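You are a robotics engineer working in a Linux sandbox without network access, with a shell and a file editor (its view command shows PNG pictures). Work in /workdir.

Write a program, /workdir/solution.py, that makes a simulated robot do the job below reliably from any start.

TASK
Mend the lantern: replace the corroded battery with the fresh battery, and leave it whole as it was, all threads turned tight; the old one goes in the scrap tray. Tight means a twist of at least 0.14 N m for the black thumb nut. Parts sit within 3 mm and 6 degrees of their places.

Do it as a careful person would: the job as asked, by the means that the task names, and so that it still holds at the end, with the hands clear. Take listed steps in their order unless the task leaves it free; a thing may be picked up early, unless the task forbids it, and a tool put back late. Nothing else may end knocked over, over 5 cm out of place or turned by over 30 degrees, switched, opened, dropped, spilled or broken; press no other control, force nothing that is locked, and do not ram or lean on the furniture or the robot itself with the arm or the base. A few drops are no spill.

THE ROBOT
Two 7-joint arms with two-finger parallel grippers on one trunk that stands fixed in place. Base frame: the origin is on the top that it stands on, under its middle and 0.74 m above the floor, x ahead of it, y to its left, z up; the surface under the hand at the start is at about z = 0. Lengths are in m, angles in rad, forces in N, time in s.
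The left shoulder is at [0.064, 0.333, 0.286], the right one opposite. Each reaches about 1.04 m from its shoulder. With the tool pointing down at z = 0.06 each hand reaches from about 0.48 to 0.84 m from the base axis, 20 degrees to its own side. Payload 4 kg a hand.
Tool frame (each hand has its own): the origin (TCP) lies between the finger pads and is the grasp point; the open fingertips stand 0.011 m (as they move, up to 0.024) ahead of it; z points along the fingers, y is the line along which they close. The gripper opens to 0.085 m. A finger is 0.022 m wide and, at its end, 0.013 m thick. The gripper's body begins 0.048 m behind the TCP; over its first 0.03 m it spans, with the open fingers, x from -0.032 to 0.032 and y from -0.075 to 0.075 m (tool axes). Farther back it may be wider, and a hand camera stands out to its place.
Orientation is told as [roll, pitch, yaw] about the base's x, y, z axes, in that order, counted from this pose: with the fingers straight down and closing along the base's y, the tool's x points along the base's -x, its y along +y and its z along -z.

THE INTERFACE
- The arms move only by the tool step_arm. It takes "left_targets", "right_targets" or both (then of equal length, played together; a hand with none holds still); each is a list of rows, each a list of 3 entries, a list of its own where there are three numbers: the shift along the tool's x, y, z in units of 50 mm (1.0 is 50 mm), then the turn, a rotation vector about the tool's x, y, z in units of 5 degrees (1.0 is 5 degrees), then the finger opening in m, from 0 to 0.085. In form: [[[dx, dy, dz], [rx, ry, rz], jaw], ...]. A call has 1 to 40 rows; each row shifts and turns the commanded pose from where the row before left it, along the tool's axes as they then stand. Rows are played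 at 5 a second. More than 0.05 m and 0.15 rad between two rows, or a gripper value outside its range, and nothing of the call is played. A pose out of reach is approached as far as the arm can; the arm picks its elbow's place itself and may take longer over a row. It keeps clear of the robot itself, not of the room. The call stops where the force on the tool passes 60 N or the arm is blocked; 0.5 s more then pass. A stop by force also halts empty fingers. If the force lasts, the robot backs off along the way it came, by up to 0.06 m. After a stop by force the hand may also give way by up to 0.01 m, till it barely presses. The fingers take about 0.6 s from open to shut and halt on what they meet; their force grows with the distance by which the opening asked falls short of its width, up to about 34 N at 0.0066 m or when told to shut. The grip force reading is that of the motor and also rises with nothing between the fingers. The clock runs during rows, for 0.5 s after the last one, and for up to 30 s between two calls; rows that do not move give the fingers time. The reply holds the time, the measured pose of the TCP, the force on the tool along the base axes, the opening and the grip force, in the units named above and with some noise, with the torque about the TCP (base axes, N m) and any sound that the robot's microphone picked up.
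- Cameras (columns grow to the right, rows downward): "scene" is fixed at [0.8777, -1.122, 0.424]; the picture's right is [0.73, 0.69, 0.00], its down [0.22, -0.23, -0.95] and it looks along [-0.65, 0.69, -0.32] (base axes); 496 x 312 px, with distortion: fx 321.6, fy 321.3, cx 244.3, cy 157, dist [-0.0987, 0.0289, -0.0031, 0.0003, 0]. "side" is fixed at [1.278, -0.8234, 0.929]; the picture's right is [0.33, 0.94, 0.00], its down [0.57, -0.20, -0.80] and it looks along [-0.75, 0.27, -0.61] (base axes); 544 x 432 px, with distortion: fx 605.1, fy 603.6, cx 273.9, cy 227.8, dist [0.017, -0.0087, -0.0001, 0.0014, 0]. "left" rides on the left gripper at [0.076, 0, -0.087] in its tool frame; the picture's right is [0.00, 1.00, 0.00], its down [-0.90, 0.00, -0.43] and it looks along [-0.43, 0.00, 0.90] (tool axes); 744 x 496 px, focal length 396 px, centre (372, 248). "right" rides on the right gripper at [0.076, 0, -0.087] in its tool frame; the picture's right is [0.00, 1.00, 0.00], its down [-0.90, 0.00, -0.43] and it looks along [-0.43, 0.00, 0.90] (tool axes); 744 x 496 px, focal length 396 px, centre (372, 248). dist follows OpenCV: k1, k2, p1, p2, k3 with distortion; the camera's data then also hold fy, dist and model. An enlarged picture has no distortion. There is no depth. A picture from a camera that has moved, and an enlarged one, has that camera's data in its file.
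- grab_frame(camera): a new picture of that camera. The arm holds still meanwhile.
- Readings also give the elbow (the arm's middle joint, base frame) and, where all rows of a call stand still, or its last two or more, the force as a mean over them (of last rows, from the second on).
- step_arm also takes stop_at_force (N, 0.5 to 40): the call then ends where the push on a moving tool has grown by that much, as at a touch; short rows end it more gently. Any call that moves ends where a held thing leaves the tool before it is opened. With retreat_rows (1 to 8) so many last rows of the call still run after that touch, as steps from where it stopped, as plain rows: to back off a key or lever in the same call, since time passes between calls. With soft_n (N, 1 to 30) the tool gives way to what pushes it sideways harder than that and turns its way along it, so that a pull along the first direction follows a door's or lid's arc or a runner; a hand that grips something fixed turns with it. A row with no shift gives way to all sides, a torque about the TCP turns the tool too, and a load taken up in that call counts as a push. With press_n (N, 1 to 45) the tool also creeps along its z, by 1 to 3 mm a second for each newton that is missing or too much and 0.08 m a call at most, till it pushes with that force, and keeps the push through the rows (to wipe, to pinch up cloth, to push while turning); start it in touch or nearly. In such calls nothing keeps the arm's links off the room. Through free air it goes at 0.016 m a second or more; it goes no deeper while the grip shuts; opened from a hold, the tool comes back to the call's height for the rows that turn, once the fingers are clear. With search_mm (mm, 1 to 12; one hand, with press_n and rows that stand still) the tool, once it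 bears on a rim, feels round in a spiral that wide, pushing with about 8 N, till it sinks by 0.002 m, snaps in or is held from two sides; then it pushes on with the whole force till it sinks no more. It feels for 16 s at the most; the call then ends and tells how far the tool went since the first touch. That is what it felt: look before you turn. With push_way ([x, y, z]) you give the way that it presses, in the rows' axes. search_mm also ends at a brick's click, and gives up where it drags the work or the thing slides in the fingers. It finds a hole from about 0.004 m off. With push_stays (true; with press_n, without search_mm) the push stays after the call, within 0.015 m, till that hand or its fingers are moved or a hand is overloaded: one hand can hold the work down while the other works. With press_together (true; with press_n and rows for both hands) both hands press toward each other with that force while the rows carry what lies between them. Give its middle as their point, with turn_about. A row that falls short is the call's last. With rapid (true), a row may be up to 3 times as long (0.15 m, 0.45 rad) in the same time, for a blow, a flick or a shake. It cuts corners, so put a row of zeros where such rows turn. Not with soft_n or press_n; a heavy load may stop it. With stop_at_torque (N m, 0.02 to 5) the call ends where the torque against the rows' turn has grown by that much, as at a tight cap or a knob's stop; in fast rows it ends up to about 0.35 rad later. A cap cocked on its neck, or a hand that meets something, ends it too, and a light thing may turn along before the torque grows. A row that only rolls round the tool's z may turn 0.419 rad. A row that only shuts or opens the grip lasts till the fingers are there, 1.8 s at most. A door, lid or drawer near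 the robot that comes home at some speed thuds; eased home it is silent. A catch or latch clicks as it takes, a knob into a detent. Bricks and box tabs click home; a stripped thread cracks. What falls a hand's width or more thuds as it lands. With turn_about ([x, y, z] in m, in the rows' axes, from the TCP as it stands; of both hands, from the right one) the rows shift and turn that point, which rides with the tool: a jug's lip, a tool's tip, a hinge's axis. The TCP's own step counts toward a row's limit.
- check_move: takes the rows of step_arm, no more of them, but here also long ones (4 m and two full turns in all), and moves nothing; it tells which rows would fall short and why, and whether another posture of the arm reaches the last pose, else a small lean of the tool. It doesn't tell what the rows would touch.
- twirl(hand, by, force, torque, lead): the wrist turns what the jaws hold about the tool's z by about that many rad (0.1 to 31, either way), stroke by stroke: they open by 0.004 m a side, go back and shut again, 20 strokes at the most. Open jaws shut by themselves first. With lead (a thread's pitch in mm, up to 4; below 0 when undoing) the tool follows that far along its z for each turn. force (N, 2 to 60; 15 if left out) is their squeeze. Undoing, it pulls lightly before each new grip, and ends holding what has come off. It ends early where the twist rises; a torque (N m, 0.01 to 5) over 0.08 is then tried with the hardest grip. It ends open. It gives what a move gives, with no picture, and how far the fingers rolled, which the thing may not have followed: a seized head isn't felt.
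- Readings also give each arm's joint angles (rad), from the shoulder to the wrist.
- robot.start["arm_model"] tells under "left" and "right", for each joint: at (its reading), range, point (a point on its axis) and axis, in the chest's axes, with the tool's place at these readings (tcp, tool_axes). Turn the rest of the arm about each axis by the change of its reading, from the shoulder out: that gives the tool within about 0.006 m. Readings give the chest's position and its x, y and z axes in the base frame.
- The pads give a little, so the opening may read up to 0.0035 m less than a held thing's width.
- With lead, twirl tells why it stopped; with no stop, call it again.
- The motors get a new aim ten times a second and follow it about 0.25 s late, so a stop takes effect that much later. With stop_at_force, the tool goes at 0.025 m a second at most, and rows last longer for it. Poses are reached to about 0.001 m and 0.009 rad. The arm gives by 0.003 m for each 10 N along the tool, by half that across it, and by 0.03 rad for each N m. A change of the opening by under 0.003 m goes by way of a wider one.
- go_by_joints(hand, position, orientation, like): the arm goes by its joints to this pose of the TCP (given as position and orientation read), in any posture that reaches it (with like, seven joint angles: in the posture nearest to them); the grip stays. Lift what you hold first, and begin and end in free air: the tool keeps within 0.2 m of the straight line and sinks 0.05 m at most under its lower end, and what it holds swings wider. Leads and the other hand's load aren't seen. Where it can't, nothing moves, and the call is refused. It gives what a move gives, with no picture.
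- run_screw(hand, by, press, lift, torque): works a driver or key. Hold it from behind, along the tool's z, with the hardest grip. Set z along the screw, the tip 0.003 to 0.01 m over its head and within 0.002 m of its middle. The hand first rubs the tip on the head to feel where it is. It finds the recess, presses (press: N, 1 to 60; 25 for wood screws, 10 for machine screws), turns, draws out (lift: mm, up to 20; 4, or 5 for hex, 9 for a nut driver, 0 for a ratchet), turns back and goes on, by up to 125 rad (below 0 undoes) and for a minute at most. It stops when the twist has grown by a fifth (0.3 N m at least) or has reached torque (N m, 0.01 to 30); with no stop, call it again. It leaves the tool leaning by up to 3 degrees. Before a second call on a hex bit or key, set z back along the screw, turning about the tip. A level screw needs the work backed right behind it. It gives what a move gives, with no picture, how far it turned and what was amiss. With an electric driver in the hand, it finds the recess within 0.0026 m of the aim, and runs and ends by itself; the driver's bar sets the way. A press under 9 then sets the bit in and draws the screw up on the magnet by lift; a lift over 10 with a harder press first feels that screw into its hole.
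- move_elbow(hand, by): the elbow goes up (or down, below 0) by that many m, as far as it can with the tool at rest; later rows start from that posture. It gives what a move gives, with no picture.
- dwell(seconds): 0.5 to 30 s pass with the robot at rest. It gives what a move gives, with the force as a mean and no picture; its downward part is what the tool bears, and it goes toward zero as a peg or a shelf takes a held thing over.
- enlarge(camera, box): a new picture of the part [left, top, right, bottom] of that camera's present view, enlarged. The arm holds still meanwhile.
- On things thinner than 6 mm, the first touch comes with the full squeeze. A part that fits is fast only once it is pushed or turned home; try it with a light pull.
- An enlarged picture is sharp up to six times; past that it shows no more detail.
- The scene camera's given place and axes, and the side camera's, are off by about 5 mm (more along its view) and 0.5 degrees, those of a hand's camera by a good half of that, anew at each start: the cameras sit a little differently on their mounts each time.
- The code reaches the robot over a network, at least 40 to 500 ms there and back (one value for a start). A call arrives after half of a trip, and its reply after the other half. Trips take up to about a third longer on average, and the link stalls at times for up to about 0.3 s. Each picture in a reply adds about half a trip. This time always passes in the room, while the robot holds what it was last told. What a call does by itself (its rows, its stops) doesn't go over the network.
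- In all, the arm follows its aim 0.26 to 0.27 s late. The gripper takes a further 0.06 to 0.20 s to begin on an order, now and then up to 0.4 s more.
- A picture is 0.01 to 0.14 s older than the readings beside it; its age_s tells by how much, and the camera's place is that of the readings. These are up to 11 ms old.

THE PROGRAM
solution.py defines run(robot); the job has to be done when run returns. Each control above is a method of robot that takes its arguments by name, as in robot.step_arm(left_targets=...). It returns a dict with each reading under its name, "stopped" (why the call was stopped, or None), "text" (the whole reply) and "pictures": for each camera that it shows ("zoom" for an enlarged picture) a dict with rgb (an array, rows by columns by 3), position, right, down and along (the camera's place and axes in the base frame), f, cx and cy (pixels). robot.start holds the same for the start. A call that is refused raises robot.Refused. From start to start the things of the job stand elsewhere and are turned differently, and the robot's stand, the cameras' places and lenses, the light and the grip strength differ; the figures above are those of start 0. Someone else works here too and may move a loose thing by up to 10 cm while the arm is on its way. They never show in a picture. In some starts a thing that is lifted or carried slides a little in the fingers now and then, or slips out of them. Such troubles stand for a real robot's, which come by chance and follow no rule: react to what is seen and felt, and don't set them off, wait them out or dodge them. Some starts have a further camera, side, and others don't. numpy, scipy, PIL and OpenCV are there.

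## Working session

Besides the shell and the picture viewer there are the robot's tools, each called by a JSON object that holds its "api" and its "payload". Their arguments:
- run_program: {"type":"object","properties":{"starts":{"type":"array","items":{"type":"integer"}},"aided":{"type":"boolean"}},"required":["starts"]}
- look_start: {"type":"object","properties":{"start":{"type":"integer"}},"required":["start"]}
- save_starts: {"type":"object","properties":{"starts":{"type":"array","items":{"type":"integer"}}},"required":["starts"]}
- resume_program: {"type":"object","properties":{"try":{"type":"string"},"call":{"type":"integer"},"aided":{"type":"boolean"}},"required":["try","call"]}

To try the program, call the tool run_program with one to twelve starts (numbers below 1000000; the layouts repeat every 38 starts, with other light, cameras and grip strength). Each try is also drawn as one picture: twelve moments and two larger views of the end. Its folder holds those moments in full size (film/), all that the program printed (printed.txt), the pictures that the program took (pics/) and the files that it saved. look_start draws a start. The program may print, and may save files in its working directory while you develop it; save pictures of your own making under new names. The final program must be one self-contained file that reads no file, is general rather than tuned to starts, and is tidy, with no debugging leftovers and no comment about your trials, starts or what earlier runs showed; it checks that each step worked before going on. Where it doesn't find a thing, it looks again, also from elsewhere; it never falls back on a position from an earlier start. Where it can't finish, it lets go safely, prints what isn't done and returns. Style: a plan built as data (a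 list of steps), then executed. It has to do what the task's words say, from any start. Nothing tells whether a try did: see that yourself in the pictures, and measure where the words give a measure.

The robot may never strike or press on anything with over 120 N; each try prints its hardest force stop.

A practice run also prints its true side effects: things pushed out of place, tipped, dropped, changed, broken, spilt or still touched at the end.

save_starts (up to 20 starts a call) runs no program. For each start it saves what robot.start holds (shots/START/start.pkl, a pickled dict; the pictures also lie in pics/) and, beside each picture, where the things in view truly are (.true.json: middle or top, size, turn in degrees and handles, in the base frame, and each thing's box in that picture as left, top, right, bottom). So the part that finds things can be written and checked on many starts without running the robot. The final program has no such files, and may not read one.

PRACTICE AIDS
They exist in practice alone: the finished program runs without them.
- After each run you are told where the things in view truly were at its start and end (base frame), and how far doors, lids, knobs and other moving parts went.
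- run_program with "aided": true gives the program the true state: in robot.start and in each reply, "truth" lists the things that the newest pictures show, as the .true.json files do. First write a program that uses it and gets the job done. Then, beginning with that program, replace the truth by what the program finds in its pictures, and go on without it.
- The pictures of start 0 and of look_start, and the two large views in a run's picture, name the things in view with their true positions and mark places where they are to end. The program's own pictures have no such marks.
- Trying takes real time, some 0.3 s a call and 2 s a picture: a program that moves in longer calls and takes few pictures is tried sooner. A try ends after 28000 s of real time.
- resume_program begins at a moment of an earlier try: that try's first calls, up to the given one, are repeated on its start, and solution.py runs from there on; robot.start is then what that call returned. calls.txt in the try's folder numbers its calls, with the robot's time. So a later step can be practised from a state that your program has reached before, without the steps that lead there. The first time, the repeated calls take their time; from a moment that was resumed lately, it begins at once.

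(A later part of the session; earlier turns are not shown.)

```bash
cd /workdir; cat src/c_vision.py src/d_body.py
```

```text
# ---------------------------------------------------------------- finding things in pictures

FLAT = np.array([0.03, 0.03, 1e-5, 1e-5, 1e-5, 0.5])
ASKEW = np.array([0.02, 0.02, 0.02, 0.2, 0.2, 0.5])
IN_HAND = np.array([0.001, 0.0003, 0.003, 0.005, 0.05, 0.05])
ROUND_IN_HAND = np.array([0.0005, 0.0003, 0.003, 1e-4, 1e-4, 1e-4])
MOUNT_PLAY = np.array([0.003, 0.003, 0.004, 0.006, 0.006, 0.006])


def tone(rgb, colour):
    """A value that is higher on a thing of that colour than beside it, by about 1 at a clear edge."""
    r, g, b = np.moveaxis(np.log(rgb + np.float32(10)), -1, 0)
    if colour == "red":
        return ramp(r - g, 0.4, 0.8)
    if colour == "blue":
        return ramp(b - r, 0.25, 0.6)
    if colour == "green":
        return ramp(g - r, 0.2, 0.5)
    if colour == "yellow":
        return ramp(g - b, 0.45, 0.9) * ramp(r - g, 0.75, 0.55) * ramp(r - g, -0.1, 0.05)
    if colour == "paper":
        return 4 * g + 8 * np.clip(r - b, -0.3, 0.3)
    if colour == "dark":
        return 2 * np.maximum(4.9 - np.maximum(np.maximum(r, g), b), 0) * ramp(np.abs(r - b), 0.7, 0.25)
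    return np.minimum(np.minimum(r, g), b) * {"light": 5, "any": 4, "glint": 12, "shade": -12}[colour]


def contrast(inside, outside, colour):
    step = np.nan_to_num(inside - outside)
    return np.clip(np.abs(step) if colour == "any" else step, -0.5, 1)


class View:
    """One picture, with the hand that took it blanked out. The camera sits off its given pose by `mount`."""

    def __init__(self, picture, arms=(), given=None, mount=None, fingers=()):
        self.rgb, self.arms, self.given = picture["rgb"], list(arms), given
        self.trued, self.mount = mount is not None, np.eye(4) if mount is None else mount
        if given is None:
            self.given = np.eye(4)
            self.given[:3] = np.column_stack([picture[key] for key in ("right", "down", "along", "position")])
        self.focal = picture["f"], picture.get("fy", picture["f"])
        self.centre = picture["cx"], picture["cy"]
        self.distortion = picture.get("dist")
        blank = np.zeros(self.rgb.shape[:2], np.uint8)
        for block in fingers:
            pixels = self.project(block.grid(0.01))
            pixels = pixels[pixels[:, 0] > -1e4].astype(np.int32)
            if len(pixels) > 2:
                cv2.fillConvexPoly(blank, cv2.convexHull(pixels), 1)
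        self.blank = cv2.dilate(blank, np.ones((13, 13), np.uint8)) > 0

    @property
    def pose(self):
        return self.given @ self.mount

    @property
    def eye(self):
        return self.pose[:3, 3]

    def project(self, points):
        local = carry(inverse(self.pose), points)
        depth = np.maximum(local[..., 2], 1e-3)
        x, y, valid = local[..., 0] / depth, local[..., 1] / depth, depth > 0.02
        if self.distortion is not None:
            k1, k2, p1, p2, k3 = self.distortion
            r2 = x * x + y * y
            k = 1 + r2 * (k1 + r2 * (k2 + r2 * k3))
            x, y = x * k + 2 * p1 * x * y + p2 * (r2 + 2 * x * x), y * k + p1 * (r2 + 2 * y * y) + 2 * p2 * x * y
            valid &= r2 < 1.6
        pixels = np.stack([x * self.focal[0] + self.centre[0] - 0.5, y * self.focal[1] + self.centre[1] - 0.5], -1)
        return np.where(valid[..., None], pixels, -1e4)

    def read(self, image, pixels):
        """The image's values at these pixels; not a number outside it or on the hand."""
        column, row = np.moveaxis(np.rint(pixels).astype(np.int32), -1, 0)
        inside = (column >= 0) & (column < image.shape[1]) & (row >= 0) & (row < image.shape[0])
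        column, row = column * inside, row * inside
        return np.where(inside & ~self.blank[row, column], image[row, column], np.nan)

    def shows(self, points, blocks=()):
        """Which of these points are in the picture with nothing in front of them."""
        towards = self.eye - points
        lifted = points + 0.003 * towards / np.linalg.norm(towards, axis=1)[:, None]
        return ((self.read(self.blank, self.project(points)) == 0)
                & ~hidden(list(blocks) + self.arms, self.eye, lifted, 0.0005))


def outline(block, eye, count):
    """The block's outline as seen from an eye (or from many): points and outward directions in the block's axes."""
    points, outward = block.ring(count)
    top, foot = points + block.half[2] * UP, points - block.half[2] * UP - block.taper * outward
    facing = ((eye[..., None, :] - top) * (2 * block.half[2] * outward - block.taper * UP)).sum(-1) > 0
    return np.where(facing[..., None], foot, top), outward


def edges(view, block, cover, reach):
    """Where the picture has edges near the block's outline.

    Gives points of the outline, how far off the edge is (pixels; not a number if there is none) and how many pixels
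    it comes nearer for each metre that the point moves.
    """
    size = block.half[:2].sum() * view.focal[0] / np.linalg.norm(view.eye - block.pose[:3, 3])
    points, outward = outline(block, block.local(view.eye), int(np.clip(size / 2, 12, 72)))
    points, outward = carry(block.pose, points), outward @ block.pose[:3, :3].T
    shown = view.shows(points, [other for other in cover if block.distance(other.pose[:3, 3]) > 0])
    points, outward = points[shown], outward[shown]
    if not len(points):
        return points, np.zeros(0), points
    pixels = view.project(points)
    slope = np.stack([view.project(points + 1e-5 * axis) - pixels for axis in np.eye(3)], -1) / 1e-5
    along = np.einsum("nij,nj->ni", slope, np.cross(outward, block.pose[:3, 2]))
    normal = np.c_[-along[:, 1], along[:, 0]] / np.linalg.norm(along, axis=1)[:, None]
    normal *= np.sign(np.einsum("ni,nij,nj->n", normal, slope, outward))[:, None]
    steps = np.arange(-reach - 3, reach + 4)
    line = (pixels[:, None] + steps[:, None] * normal[:, None]).astype(np.float32)
    beside = (along / np.linalg.norm(along, axis=1)[:, None])[:, None].astype(np.float32)
    rgb = np.mean([cv2.remap(view.rgb, line + side * beside, None, cv2.INTER_LINEAR, borderMode=cv2.BORDER_REPLICATE)
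                   for side in (-1, 0, 1)], 0)
    value = tone(rgb, block.colour) + view.read(view.blank, line)
    inside, outside = value[:, 1:-5] + value[:, 2:-4], value[:, 4:-2] + value[:, 5:-1]
    strength = contrast(inside / 2, outside / 2, block.colour)
    sharpness = np.linalg.norm(rgb[:, 2:-4] - rgb[:, 4:-2], axis=2)
    merit = (strength + 0.2 * sharpness / (sharpness.max(1)[:, None] + 1)) * (1 - 0.4 * np.abs(steps[3:-3]) / reach)
    best, each = merit.argmax(1), np.arange(len(points))
    window = rgb[each[:, None], best[:, None] + np.arange(7)]
    within, without = window[:, :2].mean(1), window[:, 5:].mean(1)
    share = np.einsum("nkc,nc->nk", window[:, 1:6] - without[:, None], within - without)
    share = np.clip(share / (((within - without) ** 2).sum(1)[:, None] + 1), 0, 1)
    off = np.where(strength[each, best] > 0.3, steps[best + 3] - 2.5 + share.sum(1), np.nan)
    return points, off, np.einsum("ni,nij->nj", normal, slope)


def leverage(pose, points, pull):
    """How the pixel offsets answer to a small shift and turn of a frame that carries the points."""
    local = pull @ pose[:3, :3]
    return np.c_[local, np.cross(carry(inverse(pose), points), local)]


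class Match:
    """A model fitted to the edges in some views, starting from a guess that is off by about `play`.

    If the camera that took the views has not been trued up, its mount is fitted as well.
    """

    def __init__(self, blocks, guess, views, cover, play=FLAT, reaches=(14, 8, 4, 3)):
        views, loose = [copy.copy(view) for view in views], not views[0].trued
        self.pose, self.mount = guess, views[0].mount
        stiffness = 1 / np.r_[play[:5], 1e-5 if all(block.round for block in blocks) else play[5], MOUNT_PLAY] ** 2
        for reach in reaches:
            placed = [block.placed(self.pose) for block in blocks]
            rows, offs = [np.zeros((0, 12))], [np.zeros(0)]
            for view, block in itertools.product(views, placed):
                if block.colour:
                    points, off, pull = edges(view, block, placed + cover, reach)
                    rows.append(np.c_[leverage(self.pose, points, pull), -leverage(view.pose, points, pull) * loose])
                    offs.append(off)
            rows, offs = np.vstack(rows), np.concatenate(offs)
            self.shown = len(offs)
            rows, offs = rows[np.isfinite(offs)], offs[np.isfinite(offs)]
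            drift = np.r_[untwist(inverse(guess) @ self.pose), untwist(self.mount) * loose]
            change = np.zeros(12)
            for width in np.array([1, 0.5, 0.3, 0.2]) * reach:
                weights = 1 / (1 + ((offs - rows @ change) / width) ** 2) ** 2
                firmness = rows.T * weights @ rows + np.diag(stiffness)
                change = np.linalg.solve(firmness, rows.T @ (weights * offs) - stiffness * drift)
            self.pose, self.mount = self.pose @ twist(change[:6]), self.mount @ twist(change[6:])
            for view in views:
                view.mount = view.mount @ twist(change[6:])
        self.hits = int((np.abs(offs - rows @ change) < 1.5).sum())
        self.share = self.hits / max(self.shown, 1)
        self.worth = self.hits * self.share
        self.doubt = np.sqrt(np.diag(np.linalg.inv(firmness[:6, :6])))

    @property
    def good(self):
        return self.share > 0.5 and self.hits >= 10 and self.doubt[:2].max() < 0.002

    @property
    def clear(self):
        """Good enough to be believed where the thing was not expected."""
        return self.good and self.share > 0.62 and self.worth > 14

    @property
    def absent(self):
        """The views show the place, but not the thing."""
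        return self.shown >= 20 and self.share < 0.35


def main_block(blocks):
    """The block by which a model is looked for: the largest, then highest, of those with a plain outline."""
    return max((block for block in blocks if block.colour not in (None, "paper", "glint")),
               key=lambda block: np.round([block.half[0] * block.half[1], block.bounds[1, 2]], 5).tolist())


def candidates(blocks, views, places, grain, count=5):
    """The poses, upright at some of these places, in which the model's main outline matches the views best."""
    block = main_block(blocks)
    span = 2 * PI if block.pose[2, 2] < 0.9 else PI
    turns = 1 if block.round else int(span * np.hypot(*block.half[:2]) / grain) + 1
    images = [cv2.blur(tone(view.rgb, block.colour), (3, 3)) for view in views]

    def score(yaw, spots, points):
        turned, total = block.placed(frame(yaw=yaw)), np.zeros(len(spots))
        for view, image in zip(views, images):
            edge, outward = outline(turned, turned.local(view.eye - spots), points)
            inside, outside = (view.read(image, view.project(carry(turned.pose, edge + side * grain * outward)
                                                             + spots[:, None])) for side in (-0.8, 0.8))
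            total += contrast(inside, outside, block.colour).mean(1)
        return total

    found = []
    for yaw in np.arange(turns) * span / turns:
        spots = places[np.argsort(-score(yaw, places, 10))[:max(60, len(places) // 30)]]
        found += zip(-score(yaw, spots, 48), spots.tolist(), [yaw] * len(spots))
    poses = []
    for _, spot, yaw in sorted(found)[:1500]:
        if len(poses) < count and all(np.linalg.norm(pose[:3, 3] - spot) > 2.5 * grain
                                      or abs(np.sin(heading(pose) - yaw)) > 0.4 for pose in poses):
            poses.append(frame(spot, yaw))
    return poses


def lattice(middle, reach, spacing):
    line = np.arange(-reach, reach + 1e-6, spacing)
    return np.array([(x, y, 0) for x in line for y in line]) + middle


# ---------------------------------------------------------------- the robot's own body

DOWN = np.diag([-1.0, 1.0, -1.0, 1.0])
LENS = frame((0.076, 0, -0.087), pitch=-0.4447) @ frame(yaw=PI / 2)
WRIST = 0.31
SPANS = 0.252, 0.705
OPEN, SLIM = 0.085, 0.044
GIVE = 0.0003
POST = [disc(0.09, 0, 0.09), box(0.19, 0.07, 0.07, 0.125, x=-0.018), rod((0, 0, 0.1), (-0.175, 0, 0.8), 0.022),
        box(0.14, 0.15, 0.75, 0.88, x=-0.14)]


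def finger_tip(jaw):
    """How far the finger tips stand ahead of the tool's origin."""
    return np.sqrt(0.0575 ** 2 - (jaw / 2 - 0.0055) ** 2) - 0.033


def fingers(jaw):
    tip = finger_tip(jaw)
    return [part for side in (-1, 1) for part in (
        box(0.022, 0.013, tip - 0.04, tip, y=side * (jaw / 2 + 0.0065)),
        box(0.027, 0.022, tip - 0.05, tip - 0.026, y=side * (jaw / 2 + 0.011)),
        box(0.038, 0.036, tip - 0.07, tip - 0.042, y=side * (jaw / 2 + 0.018)),
        box(0.038, 0.075, -0.095, -0.05, y=side * 0.0375))]


@lru_cache(None)
def hand_balls(jaw):
    body = [box(0.064, 0.064, -0.17, -0.075), box(0.025, 0.03, -0.12, -0.08, x=-0.043),
            box(0.06, 0.026, -0.12, -0.083, x=0.068), box(0.045, 0.096, -0.165, -0.135, x=0.058)]
    return as_balls(fingers(jaw) + body)


class Chain:
    """The joints of one arm, from robot.start["arm_model"]."""

    def __init__(self, model, chest):
        self.rest, self.range = np.array(model["at"]), np.array(model["range"])
        self.points = carry(chest, model["point"])
        self.axes = np.array(model["axis"]) @ chest[:3, :3].T
        self.axes /= np.linalg.norm(self.axes, axis=1)[:, None]
        self.screws = np.zeros((7, 4, 4))
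        self.screws[:, :3, :3] = np.cross(np.eye(3), self.axes[:, None])
        self.screws[:, :3, 3] = np.cross(self.points, self.axes)
        self.tool = frame(carry(chest, model["tcp"]))
        self.tool[:3, :3] = chest[:3, :3] @ np.array(model["tool_axes"]).T
        self.shoulder = np.r_[self.points[0, :2], self.points[1, 2]]
        self.sense = np.sign(self.axes[0, 2])

    def forward(self, joints):
        """The tool's pose, and a point and the direction of each joint's axis."""
        angles = (joints - self.rest)[:, None, None]
        turns = np.eye(4) + np.sin(angles) * self.screws + (1 - np.cos(angles)) * (self.screws @ self.screws)
        poses = np.array(list(itertools.accumulate(turns, np.matmul)))
        points, axes = (np.einsum("nij,nj->ni", poses[:, :3, :3], each) for each in (self.points, self.axes))
        return poses[-1] @ self.tool, points + poses[:, :3, 3], axes

    def span(self, pose):
        """The distance from shoulder to wrist."""
        return np.linalg.norm(pose[:3, 3] - WRIST * pose[:3, 2] - self.shoulder)

    def bearing(self, point):
        return np.arctan2(point[..., 1] - self.shoulder[1], point[..., 0] - self.shoulder[0])

    def radius(self, point):
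        return np.linalg.norm((point - self.shoulder)[..., :2], axis=-1)

    def upright(self, point, roll=0.0):
        """The tool pointing down at a point, rolled by so much from the middle of its wrist's range."""
        return frame(point, self.bearing(point) + PI + roll) @ DOWN

    def around(self, bearing, radius, height):
        return np.r_[self.shoulder[:2] + radius * np.array([np.cos(bearing), np.sin(bearing)]), height]

    def solve(self, pose):
        """Joint angles, with the elbow straight up, that put the tool there; None if there are none."""
        if not SPANS[0] < self.span(pose) < SPANS[1]:
            return None
        bearing = self.bearing(pose[:3, 3] - WRIST * pose[:3, 2])
        roll = wrap(heading(pose) - bearing)
        joints = np.array([self.sense * bearing, 0.2, 0, 1.7, 0, 1.24, self.sense * roll])
        for _ in range(25):
            tool, points, axes = self.forward(joints)
            error = np.r_[pose[:3, 3] - tool[:3, 3], cv2.Rodrigues(pose[:3, :3] @ tool[:3, :3].T)[0].ravel()]
            if np.abs(error).max() < 5e-4:
                joints = wrap(joints)
                usable = ((joints > self.range[:, 0]) & (joints < self.range[:, 1])).all() and abs(joints[6]) < 2.97
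                return joints if usable else None
            slope = np.vstack([np.cross(axes, tool[:3, 3] - points).T, axes.T]) * [1, 1, 0, 1, 1, 1, 1]
            change = slope.T @ np.linalg.solve(slope @ slope.T + 1e-5 * np.eye(6), error)
            joints = joints + change * min(1, 0.5 / np.abs(change).max())
        return None

    def links(self, joints):
        """The tool's pose, and the moving links as a line through shoulder, elbow, wrist and hand."""
        tool, points, _ = self.forward(joints)
        return tool, np.array([self.shoulder, points[3], points[5], carry(tool, (0, 0, -0.17))])

    def column(self):
        return [disc(0.094, 0, 0.2, *self.shoulder[:2]), disc(0.125, 0.2, 0.34, *self.shoulder[:2])]


class Trouble(Exception):
    """Something did not go as planned. The step may be tried again."""


class Arm:
    """Moves one arm and keeps its readings."""

    base = None

    def __init__(self, robot, side):
        self.robot, self.side = robot, side
        chest = frame(robot.start["chest position"])
        chest[:3, :3] = np.transpose(robot.start["chest axes"])
        self.chain = Chain(robot.start["arm_model"][side], chest)
        self.note(robot.start)
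        self.jaw = min(self.width, OPEN)
        self.mount, self.view, self.home, self.sector = None, None, self.joints, (-PI, PI)

    def note(self, reply):
        roll, pitch, yaw = reply[f"{self.side}_orientation"]
        self.pose = frame(reply[f"{self.side}_position"], yaw, pitch, roll) @ DOWN
        self.joints = np.array(reply[f"{self.side}_joint angles"])
        self.width, self.squeeze = reply[f"{self.side}_grip_width"], reply[f"{self.side}_finger_force"]
        self.force = np.array(reply.get(f"{self.side}_mean force", reply[f"{self.side}_contact_force"]))
        return bool(reply["stopped"])

    @property
    def rolled(self):
        """How far the hand is rolled from the middle of its wrist's range."""
        return self.joints[6] * self.chain.sense

    @property
    def downward(self):
        """Straight down, in the tool's axes."""
        return (-self.pose[2, :3]).tolist()

    def holds(self, width):
        return abs(self.width - width) < 0.003 and self.squeeze > 4

    def solids(self, joints):
        """Upper arm, forearm, wrist and hand."""
        tool, line = self.chain.links(joints)
        return ([rod(start, end, 0.055) for start, end in zip(line, line[1:])]
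                + [rod(line[-1], carry(tool, (0, 0, 0.02)), 0.09)])

    def balls(self, joints, hand):
        """The arm as balls, from the middle of the upper arm on; the hand's balls are given in the tool's frame."""
        tool, line = self.chain.links(joints)
        stations = np.column_stack([np.interp(np.arange(0.5, 3, 0.15), range(4), axis) for axis in line.T])
        return np.vstack([np.c_[stations, np.full(len(stations), 0.05)], moved_balls(tool, hand)])

    def row(self, shift=(0, 0, 0), turn=(0, 0, 0)):
        return [(np.array(shift) / 0.05).tolist(), (np.degrees(turn) / 5).tolist(), float(self.jaw)]

    def still(self, count=1):
        return [self.row()] * count

    def rise(self, height):
        return [self.row(shift=height * self.pose[2, :3])]

    def relax(self):
        """The row that takes the push or pull off the tool."""
        return self.rise(GIVE * self.force[2])

    def roll(self, angle, step=0.13):
        """Rows that turn the hand, anticlockwise as seen from above, no faster than the wrist alone can follow."""
        count = min(int(abs(angle) / step) + 1, 36)
        return [self.row(turn=(0, 0, -angle / count))] * count

    def play(self, rows, **options):
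        """Plays rows; tells whether the call was stopped early."""
        return self.note(self.robot.step_arm(**{f"{self.side}_targets": rows}, **options))

    def grip(self, jaw):
        self.jaw = jaw
        self.play(self.still(2))

    def line(self, goal, step=0.02, **options):
        distance, angle = apart(self.pose, goal)
        count = int(min(max(distance / step, angle / 0.07), 38)) + 1
        poses = [between(self.pose, goal, k / count) for k in range(count + 1)]
        rows = [self.row(*np.split(untwist(inverse(one) @ other), 2)) for one, other in zip(poses, poses[1:])]
        return self.play(rows + self.still(), **options)

    def go(self, goal, **options):
        """Goes straight to a pose, and expects to meet nothing."""
        if self.line(goal, **options) or apart(self.pose, goal)[0] > 0.01:
            raise Trouble("the hand was stopped on its way")

    def settle(self, goal, within=0.0005):
        """Goes to a pose, and again till the hand is this near to it sideways: each move lands a little off."""
        for _ in range(10):
            x, y, z = self.pose[:3, 3] - goal[:3, 3]
            if np.hypot(x, y) < within and abs(z) < within + 0.001 and apart(self.pose, goal)[1] < 0.009:
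                return
            self.line(goal, 0.005, stop_at_force=6)

    def press(self, depth, force=3):
        """Creeps straight down, without the scatter of a move, till it sinks no more or has gone this far."""
        lowest, before = self.pose[2, 3] - depth, np.inf
        while lowest < self.pose[2, 3] < before - 0.002:
            before = self.pose[2, 3]
            self.play(self.still(10), press_n=force, push_way=self.downward)

    def feel_round(self):
        """Presses down and feels in a spiral for a way in."""
        self.play(self.still(2), press_n=5, search_mm=4, push_way=self.downward)

    def touch(self, depth, force=3):
        """Goes slowly down by this much at most; tells whether something was met."""
        return self.line(shifted(self.pose, -depth * UP), 0.002, stop_at_force=force)

    def swing(self, goal):
        """Goes to these joint angles, in legs so short that the hand keeps near the straight line."""
        for joints in np.linspace(self.joints, goal, int(abs(goal[0] - self.joints[0]) / 1.3) + 2)[1:]:
            pose = self.chain.forward(joints)[0]
            orientation = Rotation.from_matrix((pose @ DOWN)[:3, :3]).as_euler("xyz")
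            if self.note(self.robot.go_by_joints(hand=self.side, position=pose[:3, 3].tolist(),
                                                 orientation=orientation.tolist(), like=joints.tolist())):
                raise Trouble("the arm was stopped on its way")
```

```bash
cd /workdir; cat src/e_scene.py
```

```text
# ---------------------------------------------------------------- what is where

BOTH_WAYS = (0, PI)
ALL_ROUND = np.arange(8) * PI / 4
PAST_THE_STUDS = np.array([0, 1, -1, 4, 3, 5]) * PI / 4
LEANS = (-0.3, 0.35, -0.55, 0.6, -0.75, 0.75)


def grasps(height, yaws, offset=0.0, leans=(0.0,)):
    """Tool poses in a thing's frame with the finger pads at this height; offset and lean are away from the camera."""
    return [frame((0, 0, max(height, 0.0025 + 0.012 * np.cos(lean) + 0.011 * abs(np.sin(lean)))), yaw)
            @ frame((offset, 0, 0)) @ DOWN @ frame(pitch=-lean) @ frame((0, 0, -0.012))
            for lean in leans for yaw in yaws]


class Thing:
    """A rigid thing, with its frame under its middle. It rests on its base: the table (None), a thing or an arm.

    In the batteries, x points to the contacts. A part has a seat in the lantern, and must be aligned with that
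    from `mouth` above it. `grips` suit the lantern; `spare_grips` are for the open table. `crown` is the height of a
    flat top by which it can be slid. `grain` is the spacing of the places that a search tries, and `turns` are the
    ways round that can be told apart.
    """

    def __init__(self, name, blocks, grain, width=None, opening=None, weight=0.0, seat=None, mouth=0.0,
                 grips=(), spare_grips=(), crown=None):
        self.name, self.blocks, self.grain, self.weight = name, blocks, grain, weight
        self.width, self.opening, self.grips, self.spare_grips = width, opening, list(grips), list(spare_grips)
        self.seat, self.mouth = seat, mouth
        self.presses = grasps(crown + 0.012, ALL_ROUND, leans=(0,) + LEANS[:4]) if crown else []
        self.round = blocks in (NUT, GLOBE)
        self.turns = BOTH_WAYS if blocks in (FRESH, LEAFLET) else (0,)
        self.base = self.place = self.gripped = None

    @property
    def pose(self):
        return self.place if self.base is None else self.base.pose @ self.place

    @property
    def bearers(self):
        """This thing, what it rests on, what that rests on, and so on."""
        chain = [self]
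        while chain[-1].base is not None:
            chain.append(chain[-1].base)
        return chain

    @property
    def known(self):
        return self.bearers[-1].pose is not None

    @property
    def held(self):
        return isinstance(self.base, Arm)

    @property
    def seated(self):
        return (isinstance(self.base, Thing) and self.base.blocks is LANTERN
                and np.less(apart(self.place, self.seat), (0.005, 0.12)).all())

    def level(self, base):
        """The height at which it stands on a base."""
        return 0 if base is None else self.seat[2, 3] if base.blocks is LANTERN else TRAY_FLOOR

    def rest(self, base, pose):
        self.base, self.place = base, pose if base is None else inverse(base.pose) @ pose

    def stand(self, base, pose):
        """Notes that it stands upright on a base, straight under or over that pose."""
        self.rest(base, frame((*pose[:2, 3], self.level(base)), heading(base.pose if base and self.round else pose)))


def job_things():
    battery = dict(width=0.047, opening=0.056, weight=4.5, seat=frame((-0.001, 0, 0.005)), mouth=0.048, crown=0.047,
                   grips=grasps(0.042, BOTH_WAYS, leans=(0.1,)), spare_grips=grasps(0.031, BOTH_WAYS, leans=LEANS))
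    nut = dict(width=0.0215, opening=0.034, mouth=0.012,
               grips=grasps(0.015, ALL_ROUND), spare_grips=grasps(0.015, ALL_ROUND, leans=LEANS[:4]))
    return [
        Thing("tray", TRAY, 0.012),
        Thing("leaflet", LEAFLET, 0.011),
        Thing("lantern", LANTERN, 0.012, width=0.0135, opening=0.04, weight=10,
              grips=grasps(0.171, BOTH_WAYS), spare_grips=grasps(0.174, BOTH_WAYS, leans=LEANS[:4])),
        Thing("fresh battery", FRESH, 0.009, **battery),
        Thing("corroded battery", CORRODED, 0.007, **battery),
        Thing("bar", BAR, 0.005, width=0.016, opening=0.026, seat=frame((-0.0315, 0, 0.052), PI / 2), mouth=0.021,
              grips=grasps(0.0145, BOTH_WAYS, 0.028), spare_grips=grasps(0.0145, BOTH_WAYS, 0.015, LEANS), crown=0.014),
        Thing("deck", DECK, 0.01, width=0.024, opening=0.044, weight=1, seat=frame((0, 0, 0.068)), mouth=0.096,
              grips=grasps(0.05, BOTH_WAYS), spare_grips=grasps(0.05, ALL_ROUND, leans=(0,) + LEANS[:4])),
        Thing("globe", GLOBE, 0.004, width=0.058, opening=0.078, seat=frame((0, 0, 0.072)), mouth=0.012,
              grips=grasps(0.051, PAST_THE_STUDS), spare_grips=grasps(0.051, ALL_ROUND, leans=(0,) + LEANS[:4])),
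        Thing("hood", HOOD, 0.012, width=0.0135, opening=0.04, weight=1, seat=frame((0, 0, 0.137)), mouth=0.018,
              grips=grasps(0.034, BOTH_WAYS), spare_grips=grasps(0.036, BOTH_WAYS, leans=LEANS), crown=0.044),
        Thing("first nut", NUT, 0.004, seat=frame((STUD, 0, 0.152)), **nut),
        Thing("second nut", NUT, 0.004, seat=frame((-STUD, 0, 0.152)), **nut)]


class Scene:
    """The things on the table, and the eyes to keep track of them."""

    def __init__(self, robot):
        self.robot = robot
        self.arms = [Arm(robot, side) for side in ("left", "right")]
        self.things = {thing.name: thing for thing in job_things()}
        self.lantern, self.tray, self.fresh = (self.things[name] for name in ("lantern", "tray", "fresh battery"))
        for thing in self.things.values():
            if thing.seat is not None and thing is not self.fresh:
                thing.base, thing.place = self.lantern, thing.seat
        self.stand = POST + [block for arm in self.arms for block in arm.chain.column()]
        self.table = None

    def other(self, arm):
        return self.arms[arm is self.arms[0]]

    def riders(self, base):
        return [thing for thing in self.things.values() if thing.base is base]

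    def model(self, thing):
        """The blocks of a thing and of all that rides on it, in its frame."""
        return thing.blocks + [block.placed(rider.place) for rider in self.riders(thing) for block in rider.blocks]

    def load(self, arm):
        """The blocks of what a hand holds, in the tool's frame."""
        return [block.placed(thing.place) for thing in self.riders(arm) for block in self.model(thing)]

    def solids(self, *but):
        """The blocks of all known things, but these and what they bear."""
        return [block.placed(thing.pose) for thing in self.things.values()
                if thing.known and not any(bearer in but for bearer in thing.bearers) for block in thing.blocks]

    def on_table(self, points, margin):
        return (np.abs(carry(inverse(self.table), points)[..., :2]) < TABLE[0].half[:2] - margin).all(-1)

    def robot_blocks(self, seeing=None):
        """The robot itself as it stands, without the hand that is looking."""
        return self.stand + [block for arm in self.arms for block in arm.solids(arm.joints)[:3 if arm is seeing else 4]]

    def view(self, arm):
        """A new picture by a hand's camera, placed by the tool's pose: that is known better than the camera's."""
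        picture = self.robot.grab_frame(camera=arm.side)["pictures"][arm.side]
        arm.view = View(picture, self.robot_blocks(arm), arm.pose @ LENS, arm.mount,
                        [block.placed(arm.pose) for block in fingers(arm.width)])
        return arm.view

    def find_table(self, views):
        """Fits the table top, with its y axis toward the green wall."""
        feet = np.array([arm.chain.shoulder * (1, 1, 0) for arm in self.arms])

        def best(guesses, reaches):
            matches = [Match(TABLE, guess, views, self.solids(), reaches=reaches) for guess in guesses
                       if TABLE[0].placed(guess).distance(feet).max() < 0.001]
            if not matches:
                raise Trouble("the table's edges are not to be seen")
            return max(matches, key=lambda match: match.worth).pose

        pose = best(candidates(TABLE, views, lattice(np.zeros(3), 0.6, 0.03), 0.035, 12), (20, 10, 6))
        pose = best([pose @ frame((slide, 0, 0)) for slide in np.arange(-0.6, 0.61, 0.03)], (16, 6))
        beyond = np.array([(x, y, 0) for x in np.linspace(-1, 1, 40) for y in (0.4, 0.45, 0.5)])
        self.table = max((pose, pose @ frame(yaw=PI)), key=lambda turned: sum(
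            np.nansum(view.read(tone(view.rgb, "green"), view.project(carry(turned, beyond)))) for view in views))

    def best_fit(self, thing, views, spots, count, play=FLAT):
        """The best clear match for a thing near one of these spots, or None. It is taken to have turned least."""
        model, cover = self.model(thing), self.solids(thing)
        former = heading(thing.pose) if thing.known else 0.0
        matches = []
        for places in spots:
            places = places[self.on_table(places, -0.02)]
            if len(places):
                shown = np.any([view.shows(places + main_block(model).bounds[1, 2] * UP, cover) for view in views], 0)
                places = places[shown & (room_at(cover + self.stand, places + 0.002 * UP) > -0.001)]
            for guess in candidates(model, views, places, thing.grain, count) if len(places) else ():
                yaw = former + (0 if thing.round else wrap(2 * (heading(guess) - former)) / 2)
                reach = np.clip(1.3 * thing.grain * views[0].focal[0] / apart(views[0].pose, guess)[0], 14, 40)
                reaches = np.geomspace(reach, 3, int(reach / 14) + 3).round().astype(int)
                matches += [Match(model, frame(guess[:3, 3], yaw + turn), views, cover, play, reaches)
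                            for turn in thing.turns]
        twins = [each for each in self.things.values() if each.blocks is thing.blocks and each is not thing]
        matches = [match for match in matches if match.clear
                   and all(apart(match.pose, twin.pose)[0] > 0.01 for twin in twins)
                   and clearance(cover + self.stand, moved_balls(match.pose, as_balls(model))) > -0.006]
        return max(matches, key=lambda match: match.worth + np.cos(heading(match.pose) - former), default=None)

    def search(self, thing, views, middle, reach):
        """The best match for a thing that stands upright on the table somewhere round that point, or None."""
        return self.best_fit(thing, views, [lattice(middle * (1, 1, 0), reach, thing.grain)], 6)

    def trace(self, thing, views):
        """Finds a thing that has fallen from where it is thought to be; it may lie askew, or on another thing."""
        x, y, z = thing.pose[:3, 3]
        spots = [lattice((x, y, height), 0.04 if height else 0.13, thing.grain)
                 for height in np.arange(0, min(z and z + thing.mouth, 0.17) + 0.02, 0.012)]
        match = self.best_fit(thing, views, spots, 3, ASKEW)
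        if match is None:
            return False
        foot = at_height(match.pose, 0.01)[:3, 3]
        under = [base for base in (self.lantern, self.tray)
                 if base is not thing and base.blocks[0].placed(base.pose).distance(foot) < 0]
        base = under[0] if under else None
        if abs(match.pose[2, 3] - thing.level(base)) < 0.0035 and match.pose[2, 2] > np.cos(0.08):
            thing.stand(base, match.pose)
        else:
            thing.rest(base, match.pose)
        return True

    def sight(self, thing, views, sure=0.8):
        """Brings a thing's pose up to date if these views show it; gives the match."""
        if thing.base is not None:
            match = self.sight(thing.base, views, 0.6)
            if not match.good:
                return match
        match, *others = (Match(self.model(thing), thing.pose @ frame(yaw=turn), views, self.solids(thing))
                          for turn in thing.turns)
        if thing.base is None and not (match.good and match.share > sure):
            others.append(self.search(thing, views, thing.pose[:3, 3], 0.15))
        for other in others:
            if other and other.good and (not match.good or other.worth > 1.15 * match.worth):
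                match = other
        if match.good:
            thing.rest(thing.base, match.pose)
        return match

    def confirm(self, thing, view):
        """Makes sure that a thing stands where it was seen last, as far as this view tells."""
        match = Match(self.model(thing), thing.pose, [view], self.solids(thing))
        if match.absent or match.good and apart(match.pose, thing.pose)[0] > 0.004 + 2 * match.doubt[:2].max():
            raise Trouble(f"the {thing.name} has moved")

    def sight_held(self, thing):
        """Brings a thing's pose in the hand up to date: it may have slid down in the fingers."""
        arm = thing.base
        view, model, best = self.view(arm), self.model(thing), None
        for slide in (0, 0.006, 0.012, 0.018):
            match = Match(model, shifted(arm.pose @ thing.gripped, -slide * UP), [view], [],
                          ROUND_IN_HAND if thing.round else IN_HAND, reaches=(14, 8, 4, 3))
            if best is None or match.worth > 1.15 * best.worth:
                best = match
            if best.share > 0.85:
                break
        if best.good:
            thing.rest(arm, best.pose)
        return best
```

```bash
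cd /workdir; cat src/f_planner.py
```

```text
# ---------------------------------------------------------------- where the arms can go

MARGIN = 0.02
FLOOR = box(4, 4, -0.1, 0.06)
UNEXPLORED = box(4, 4, -0.1, 0.28)
BATTERY_ROOM = FRESH + [box(0.06, 0.13, 0.06, 0.3)]
SWEEP = 2.1
CREEP = 0.014
# For a free place: its price, the room all round it, and the effort that it may take to get at it.
ROOMINESS = [(0.0, 0.035, 0.5), (0.15, 0.022, 0.8), (0.5, 0.013, 1.2), (1.0, 0.008, 3.0)]


def hover(tool, base):
    """The pose over a grip from which the hand, and what it holds, can move sideways."""
    return at_height(tool, max(tool[2, 3] + 0.1, 0.25 if base is not None and base.name == "lantern" else 0.15))


def alike(one, other):
    distance, angle = apart(one, other)
    return distance < 0.01 and angle < 0.1


class Planner:
    """Works out postures, routes, viewpoints, grips and free places. It moves nothing."""

    def __init__(self, scene):
        self.scene, self.worker, self.ground = scene, None, UNEXPLORED
        self.barred_poses, self.barred_swings = [], []

    def unbar(self):
        self.barred_poses, self.barred_swings = [], []

    def obstacles(self, arm, *but, now=False):
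        """What an arm must keep clear of, with the other arm at its home, or as it stands now."""
        scene, idle = self.scene, self.scene.other(arm)
        return (scene.solids(arm, *but) + scene.stand + [WALL.placed(scene.table)]
                + idle.solids(idle.joints if now else idle.home))

    def hand(self, arm):
        """A hand as it travels: with what it holds, or else half shut."""
        load = self.scene.load(arm)
        return np.vstack([hand_balls(round(arm.width, 2)), as_balls(load)]) if load else hand_balls(SLIM)

    def posture(self, arm, pose):
        if (arm.sector[0] < arm.chain.bearing(pose[:3, 3] - WRIST * pose[:3, 2]) < arm.sector[1]
                and not any(each is arm and alike(pose, other) for each, other in self.barred_poses)):
            return arm.chain.solve(pose)
        return None

    def effort(self, arm, poses, hand, blocks, margin):
        """How awkward the worst of these poses is: 0 for easy, about 1 near a limit, infinity past one."""
        worst = 0.0
        for pose in poses:
            joints = self.posture(arm, pose)
            gap = -1 if joints is None else clearance(blocks, arm.balls(joints, hand))
            if gap < margin:
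                return np.inf
            span, roll = arm.chain.span(pose), abs(joints[6])
            worst = max(worst, 0.05 * roll + 1.5 * ramp(roll, 2.15, 2.9) + ramp(span, 0.29, SPANS[0])
                        + ramp(span, 0.63, SPANS[1]) + ramp(gap, margin + 0.025, margin))
        return worst

    # -- routes

    def route(self, arm, goal, now=False):
        """Poses and joint angles by way of which an arm can swing to a pose; None if there is no way."""
        chain, ends = arm.chain, (arm.pose, goal)
        rolls = [np.clip(wrap(heading(end) - chain.bearing(end[:3, 3])), -1.5, 1.5) for end in ends]
        levels = ((0.21, 0.4), (0.33, 0.42), (0.48, 0.42))
        stations = [at_height(end, z) for end in ends for z in (0.22, 0.32, 0.42) if z > end[2, 3] + 0.02]
        stations += [chain.upright(chain.around(chain.bearing(end[:3, 3]), *level), roll)
                     for end, roll in zip(ends, rolls) for level in levels]
        route = self.way_through(arm, goal, stations, now, MARGIN)
        if route is None:
            stations += [chain.upright(chain.around(bearing, *level), roll) for bearing in np.arange(-2.8, 2.9, 0.4)
                         for level in levels + ((0.27, 0.25),) for roll in (-1.5, 0, 1.5)]
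            stations += [shifted(end, (x, y, 0.05)) for end in ends for x, y, _ in lattice(np.zeros(3), 0.07, 0.07)]
            route = self.way_through(arm, goal, stations, now, MARGIN)
        return route or now and self.way_through(arm, goal, stations, now, MARGIN / 2) or None

    def way_through(self, arm, goal, stations, now, margin):
        """The quickest chain of swings by way of some of these poses."""
        hand, blocks = self.hand(arm), self.obstacles(arm, now=now) + [self.ground]
        poses, joints = [arm.pose, goal] + stations, [arm.joints, self.posture(arm, goal)]
        if joints[1] is None:
            return None
        joints += [self.posture(arm, pose) for pose in stations]
        room = {node: gaps(blocks, arm.balls(angles, hand)) for node, angles in enumerate(joints) if angles is not None}
        least = np.minimum(np.minimum(room[0], room[1]) - 0.002, margin)
        nodes = {node for node in room if (room[node] > least).all()}

        def time(one, other):
            return np.abs(joints[one] - joints[other]).max() * 3 + (one != other)

        def free(one, other):
            if any(alike(poses[one], start) and alike(poses[other], end) for start, end in self.barred_swings):
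                return False
            need = np.minimum(np.minimum(room[one], room[other]), margin) - 0.004
            shares = np.linspace(0, 1, int(5 * time(one, other)) + 3)[1:-1]
            return all((gaps(blocks, arm.balls(joints[one] + share * (joints[other] - joints[one]), hand)) > need).all()
                       for share in np.r_[shares[2::4], shares[::4], shares[1::2]])

        queue, reached = [(0, 0, [0])], set()
        for _ in range(1500):
            while queue and queue[0][2][-1] in reached:
                heapq.heappop(queue)
            if not queue:
                break
            _, spent, path = heapq.heappop(queue)
            last = path[-1]
            if last and not free(path[-2], last):
                continue
            if last == 1:
                return [(poses[node], joints[node]) for node in path[1:]]
            reached.add(last)
            for node in nodes - reached:
                if len(nodes) < 20 or abs(joints[node][0] - joints[last][0]) < 1.3:
                    total = spent + time(last, node)
                    heapq.heappush(queue, (total + 1.5 * time(node, 1), total, path + [node]))
        return None

    def allot(self, arm):
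        """Sets how far an arm can swing round, and its home: as far from the other arm as the wall allows."""
        chain, blocks = arm.chain, self.scene.stand + [WALL.placed(self.scene.table)]
        postures = {bearing: chain.solve(chain.upright(chain.around(bearing, 0.21, 0.4)))
                    for bearing in np.arange(-3, 3.01, 0.1)}
        runs = [list(run) for free, run in itertools.groupby(postures, key=lambda bearing: clearance(
            blocks, arm.balls(postures[bearing], hand_balls(OPEN))) > MARGIN + 0.01) if free]
        if runs:
            run = min(runs, key=lambda run: np.abs(run - chain.bearing(arm.pose[:3, 3])).min())
            arm.sector = run[0] - 0.3, run[-1] + 0.3
            outward = np.sign(chain.shoulder[1]) * PI / 2
            bearing = min(run[1:-1] or run, key=lambda each: abs(each - outward))
            stretched = chain.solve(chain.upright(chain.around(bearing, 0.38, 0.4)))
            roomy = abs(bearing - outward) < 0.3 and clearance(blocks, arm.balls(stretched, hand_balls(OPEN))) > 0.06
            arm.home = stretched if roomy else postures[bearing]

    # -- viewpoints

    def vantages(self, arm, poses, points, cost):
        """The poses that an arm can take, with the share of these points that each shows; the best first."""
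        scene, idle = self.scene, self.scene.other(arm)
        cover = [block for block in scene.solids(arm) + scene.stand + idle.solids(idle.home) if block.opaque]
        view, load, shares = copy.copy(arm.view), scene.load(arm), []
        view.arms = []
        for pose in poses:
            view.given = pose @ LENS
            shares.append(view.shows(points, cover + [block.placed(pose) for block in load]).mean())
        blocks, hand = self.obstacles(arm) + [self.ground], self.hand(arm)
        offers = (offer for offer in sorted(zip(shares, poses), key=lambda offer: cost(offer[1]) - offer[0])
                  if self.effort(arm, offer[1:], hand, blocks, MARGIN) < 1.2)
        return (offer for offer in itertools.islice(offers, 8) if self.route(arm, offer[1]))

    def overlooks(self, arm, points, views):
        """Poses high over the table that show these points, away from where those views were taken."""
        chain = arm.chain
        poses = [chain.upright(chain.around(bearing, radius, 0.41), roll) for bearing in np.arange(-2.8, 2.9, 0.4)
                 for radius in (0.25, 0.45) for roll in (-2, -1, 0, 1, 2)]
        poses = [pose for pose in poses if self.scene.on_table(pose[:3, 3], -0.15)
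                 and all(np.linalg.norm((pose @ LENS)[:3, 3] - view.eye) > 0.05 for view in views)]
        return self.vantages(arm, poses, points, lambda pose: 0.02 * sum(apart(arm.pose, pose)))

    def viewpoints(self, arm, thing, eyes):
        """Poses for a close look at a thing, away from where the camera has been already."""
        block = main_block([block.placed(thing.pose) for block in self.scene.model(thing)])
        top = carry(block.pose, block.ring(24)[0] + block.half[2] * UP)
        middle = at_height(thing.pose, top[:, 2].max())[:3, 3]
        poses = [arm.chain.upright(spot + rise * UP, roll) for spot in lattice(middle, 0.14, 0.07)
                 for rise in (0.12, 0.2, 0.3) for roll in (-2.1, -1.4, -0.7, 0, 0.7, 1.4, 2.1)]
        poses = [pose for pose in poses if 0.26 < arm.chain.span(pose) < 0.69
                 and all(np.linalg.norm((pose @ LENS)[:3, 3] - eye) > 0.15 for eye in eyes)]

        def cost(pose):
            return 2 * np.linalg.norm((pose @ LENS)[:3, 3] - middle) + 0.04 * apart(arm.pose, pose)[1]

        return self.vantages(arm, sorted(poses, key=cost)[:250], top, cost)

    # -- grips

    def access(self, arm, grip, thing, base, pose, spare=0.0):
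        """The effort for an arm to take a thing from this pose on this base, or to put it there."""
        tool, hand = pose @ grip, hand_balls(thing.opening)
        if not SPANS[0] < arm.chain.span(tool) < SPANS[1] or carry(tool, hand[:, :3])[:, 2].min() < 0:
            return np.inf
        blocks = self.obstacles(arm, *((thing, base) if base is self.scene.lantern else (thing,)))
        poses = [tool, between(tool, hover(tool, base), 0.5)]
        if thing.blocks is NUT and base is self.scene.lantern:
            poses += [arm.chain.upright(tool[:3, 3], roll) for roll in np.linspace(-SWEEP, SWEEP, 5)]
        effort = self.effort(arm, poses, hand, blocks, 0.001 + spare)
        if effort < np.inf:
            effort = max(effort, self.effort(arm, [hover(tool, base)], hand, blocks, 0.003 + spare))
        return effort

    def priced(self, holds):
        """These grips for either arm, each with a price: the working arm and an upright hand are cheapest."""
        return [(0.4 * (arm is not self.worker) + 4 * (1 + grip[2, 2]), arm, grip)
                for arm in self.scene.arms for grip in holds]

    def holds(self, thing, base):
        """The arms and grips that may serve for a thing on this base, each with a price."""
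        if base is self.scene.lantern:
            return [(0.0, self.worker, grip) for grip in thing.grips]
        return self.priced(thing.grips + thing.spare_grips)

    def options(self, thing, base, poses, holds=None):
        """The ways to get at a thing in one of these poses, as (cost, arm, grip, pose); the cheapest first."""
        ways = [(price + self.access(arm, grip, thing, base, pose), arm, grip, pose)
                for price, arm, grip in (self.holds(thing, base) if holds is None else holds) for pose in poses]
        return sorted((way for way in ways if way[0] < np.inf), key=lambda way: way[0])

    def first_grip(self, thing, takers):
        """The arm and grip to take a thing with: one of the takers, else one that can hand it on; or None."""
        ways = self.options(thing, thing.base, [thing.pose])
        direct = [way for way in ways if any(way[1] is taker and way[2] is hold for _, taker, hold in takers)]
        for _, arm, grip, _ in (direct if takers else ways)[:4]:
            if self.route(arm, hover(thing.pose @ grip, thing.base)):
                return arm, grip
        for _, arm, grip, _ in ways[:8] if takers else ():
            if self.route(arm, hover(thing.pose @ grip, thing.base)) and self.parking(thing, arm, grip, takers) is not None:
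                return arm, grip
        return None

    def slide(self, thing):
        """An arm, a way to press on a thing that no hand gets round, and the nearest pose where one does; or None."""
        scene, start = self.scene, thing.pose
        foot, blocks = as_balls(thing.blocks), scene.solids(thing) + scene.stand
        least = np.minimum(gaps(blocks, moved_balls(start, foot)) - 0.001, 0.01)
        ways = self.options(thing, None, [start], self.priced(thing.presses))
        shifts = sorted(lattice(np.zeros(3), 0.15, 0.025), key=np.linalg.norm)
        for limit, shift in itertools.product((0.8, 2.5), shifts if ways else ()):
            path = [shifted(start, share * shift) for share in np.linspace(0.2, 1, 5)]
            if (all((gaps(blocks, moved_balls(pose, foot)) > least).all() for pose in path)
                    and scene.on_table(carry(path[-1], foot[:, :3]), 0.01).all()
                    and all(any(way[0] < limit for way in self.options(thing, None, [pose])) for pose in path[:2:-1])):
                for _, arm, press, _ in ways:
                    if (all(self.access(arm, press, thing, None, pose) < 3 for pose in path)
                            and self.route(arm, hover(start @ press, None))):
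                        return arm, press, path[-1]
        return None

    # -- places

    def places(self, thing, spots, costs, yaws):
        """Poses at these spots in which a thing stands free on the table, with the effort that each is worth.

        Cheap and roomy ones come first.
        """
        scene = self.scene
        foot, blocks = as_balls(scene.model(thing)), scene.solids(thing) + scene.stand
        wanted = [block.placed(each.pose) for each, room in ((scene.lantern, LANTERN), (scene.fresh, BATTERY_ROOM))
                  if each is not thing and each.base is None for block in room]
        room = room_at(blocks, spots + 0.01 * UP) - foot[:, 1].max()
        choices = [(costs[index] + price, index, spare, limit) for price, spare, limit in ROOMINESS
                   for index in np.flatnonzero(scene.on_table(spots, 0.03) & (room > spare))]
        for _, index, spare, limit in sorted(choices):
            for yaw in yaws(spots[index]):
                pose = frame(spots[index], yaw)
                balls = moved_balls(pose, foot)
                if (scene.on_table(balls[:, :3], max(spare, 0.02)).all() and clearance(blocks, balls) > spare
                        and clearance(wanted, balls) > 1.6 * spare):
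                    yield pose, limit

    def parking(self, thing, arm, grip, takers):
        """A free place where an arm with this grip can set a thing down, and one of the takers can get at it."""
        scene, chain = self.scene, arm.chain
        spots = lattice(chain.shoulder * (1, 1, 0), 0.8, 0.025)

        def strain(each):
            return np.abs(each.chain.radius(spots) - 0.44)

        def yaws(spot):
            return chain.bearing(spot) - heading(grip) + np.array([0, 0.8, -0.8, 1.6, -1.6, 2.2, -2.2])

        strains = np.maximum(strain(arm), np.min([strain(taker) for _, taker, _ in takers], 0))
        spots, strains = spots[strains < 0.3], strains[strains < 0.3]
        post = chain.bearing(np.zeros(3))
        past_post = (chain.bearing(spots) < post) != (chain.bearing(thing.pose[:3, 3]) < post)
        hemmed_in = ramp(room_at(scene.stand + scene.solids(thing), spots + 0.14 * UP), 0.2, 0.08)
        costs = 0.3 * np.hypot(*(spots - thing.pose[:3, 3]).T[:2]) + 6 * strains ** 2 + 0.3 * past_post + 0.2 * hemmed_in
        fitting = (pose for pose, limit in itertools.islice(self.places(thing, spots, costs, yaws), 4000)
                   if self.access(arm, grip, thing, None, pose) < limit
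                   and any(self.access(taker, hold, thing, None, pose) < limit for _, taker, hold in takers))
        return next((pose for pose in itertools.islice(fitting, 12)
                     if not thing.held or self.route(arm, hover(pose @ grip, None))), None)

    def haul(self, goal, ways):
        """Of these ways to take the lantern, an arm, a grip and a height to carry it straight to a pose; or None."""
        lantern = self.scene.lantern
        for lift, (_, arm, grip, _) in itertools.product((0.012, 0.06), ways):
            hand = np.vstack([hand_balls(0.02), moved_balls(inverse(grip), as_balls(self.scene.model(lantern)))])
            path = [shifted(between(lantern.pose, goal, share) @ grip, lift * UP) for share in np.linspace(0, 1, 9)]
            if (self.access(arm, grip, lantern, None, goal) < 3
                    and self.effort(arm, path, hand, self.obstacles(arm, lantern), 0.003) < 4):
                return arm, grip, lift
        return None

    def workable(self, arm, pose, limit):
        """Whether an arm gets at every part if the lantern stands there, either way round, and creeps a little."""
        lantern = self.scene.lantern
        return all(any(self.access(arm, grip, part, lantern, pose @ frame(yaw=turn) @ part.seat, CREEP) < limit
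                       for grip in part.grips) for part in self.scene.riders(lantern) for turn in BOTH_WAYS)

    def workplace(self):
        """The arm that is to do the work, and where the lantern is to go for it (None if it can stay)."""
        lantern, choices = self.scene.lantern, []
        middle, ways = lantern.pose[:3, 3], self.options(lantern, None, [lantern.pose])[:8]
        for arm in sorted(self.scene.arms, key=lambda each: abs(each.chain.radius(middle) - 0.35)):
            relays = 0.15 * sum(not 0.24 < arm.chain.radius(thing.pose[:3, 3]) < 0.66
                                for thing in (self.scene.tray, self.scene.fresh))
            choices += [(relays + price, arm, None) for price, _, limit in ROOMINESS
                        if self.workable(arm, lantern.pose, limit)][:1]
            spots = np.array([spot for spot in lattice(middle, 0.5, 0.02) if 0.26 < arm.chain.radius(spot) < 0.58])
            for pose, limit in self.places(lantern, spots, np.linalg.norm(spots - middle, axis=1),
                                           lambda _: heading(lantern.pose) + np.array([0, 0.4, -0.4, 0.8, -0.8])):
                cost = relays + 0.1 + apart(lantern.pose, pose)[0] + next(p for p, _, most in ROOMINESS if most == limit)
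                if cost > min([choice[0] for choice in choices] + [2]):
                    break
                if self.workable(arm, pose, limit) and self.haul(pose, ways):
                    choices.append((cost, arm, pose))
                    break
        if not choices:
            raise Trouble("no place was found where an arm gets at the whole lantern")
        return min(choices, key=lambda choice: choice[0])[1:]
```

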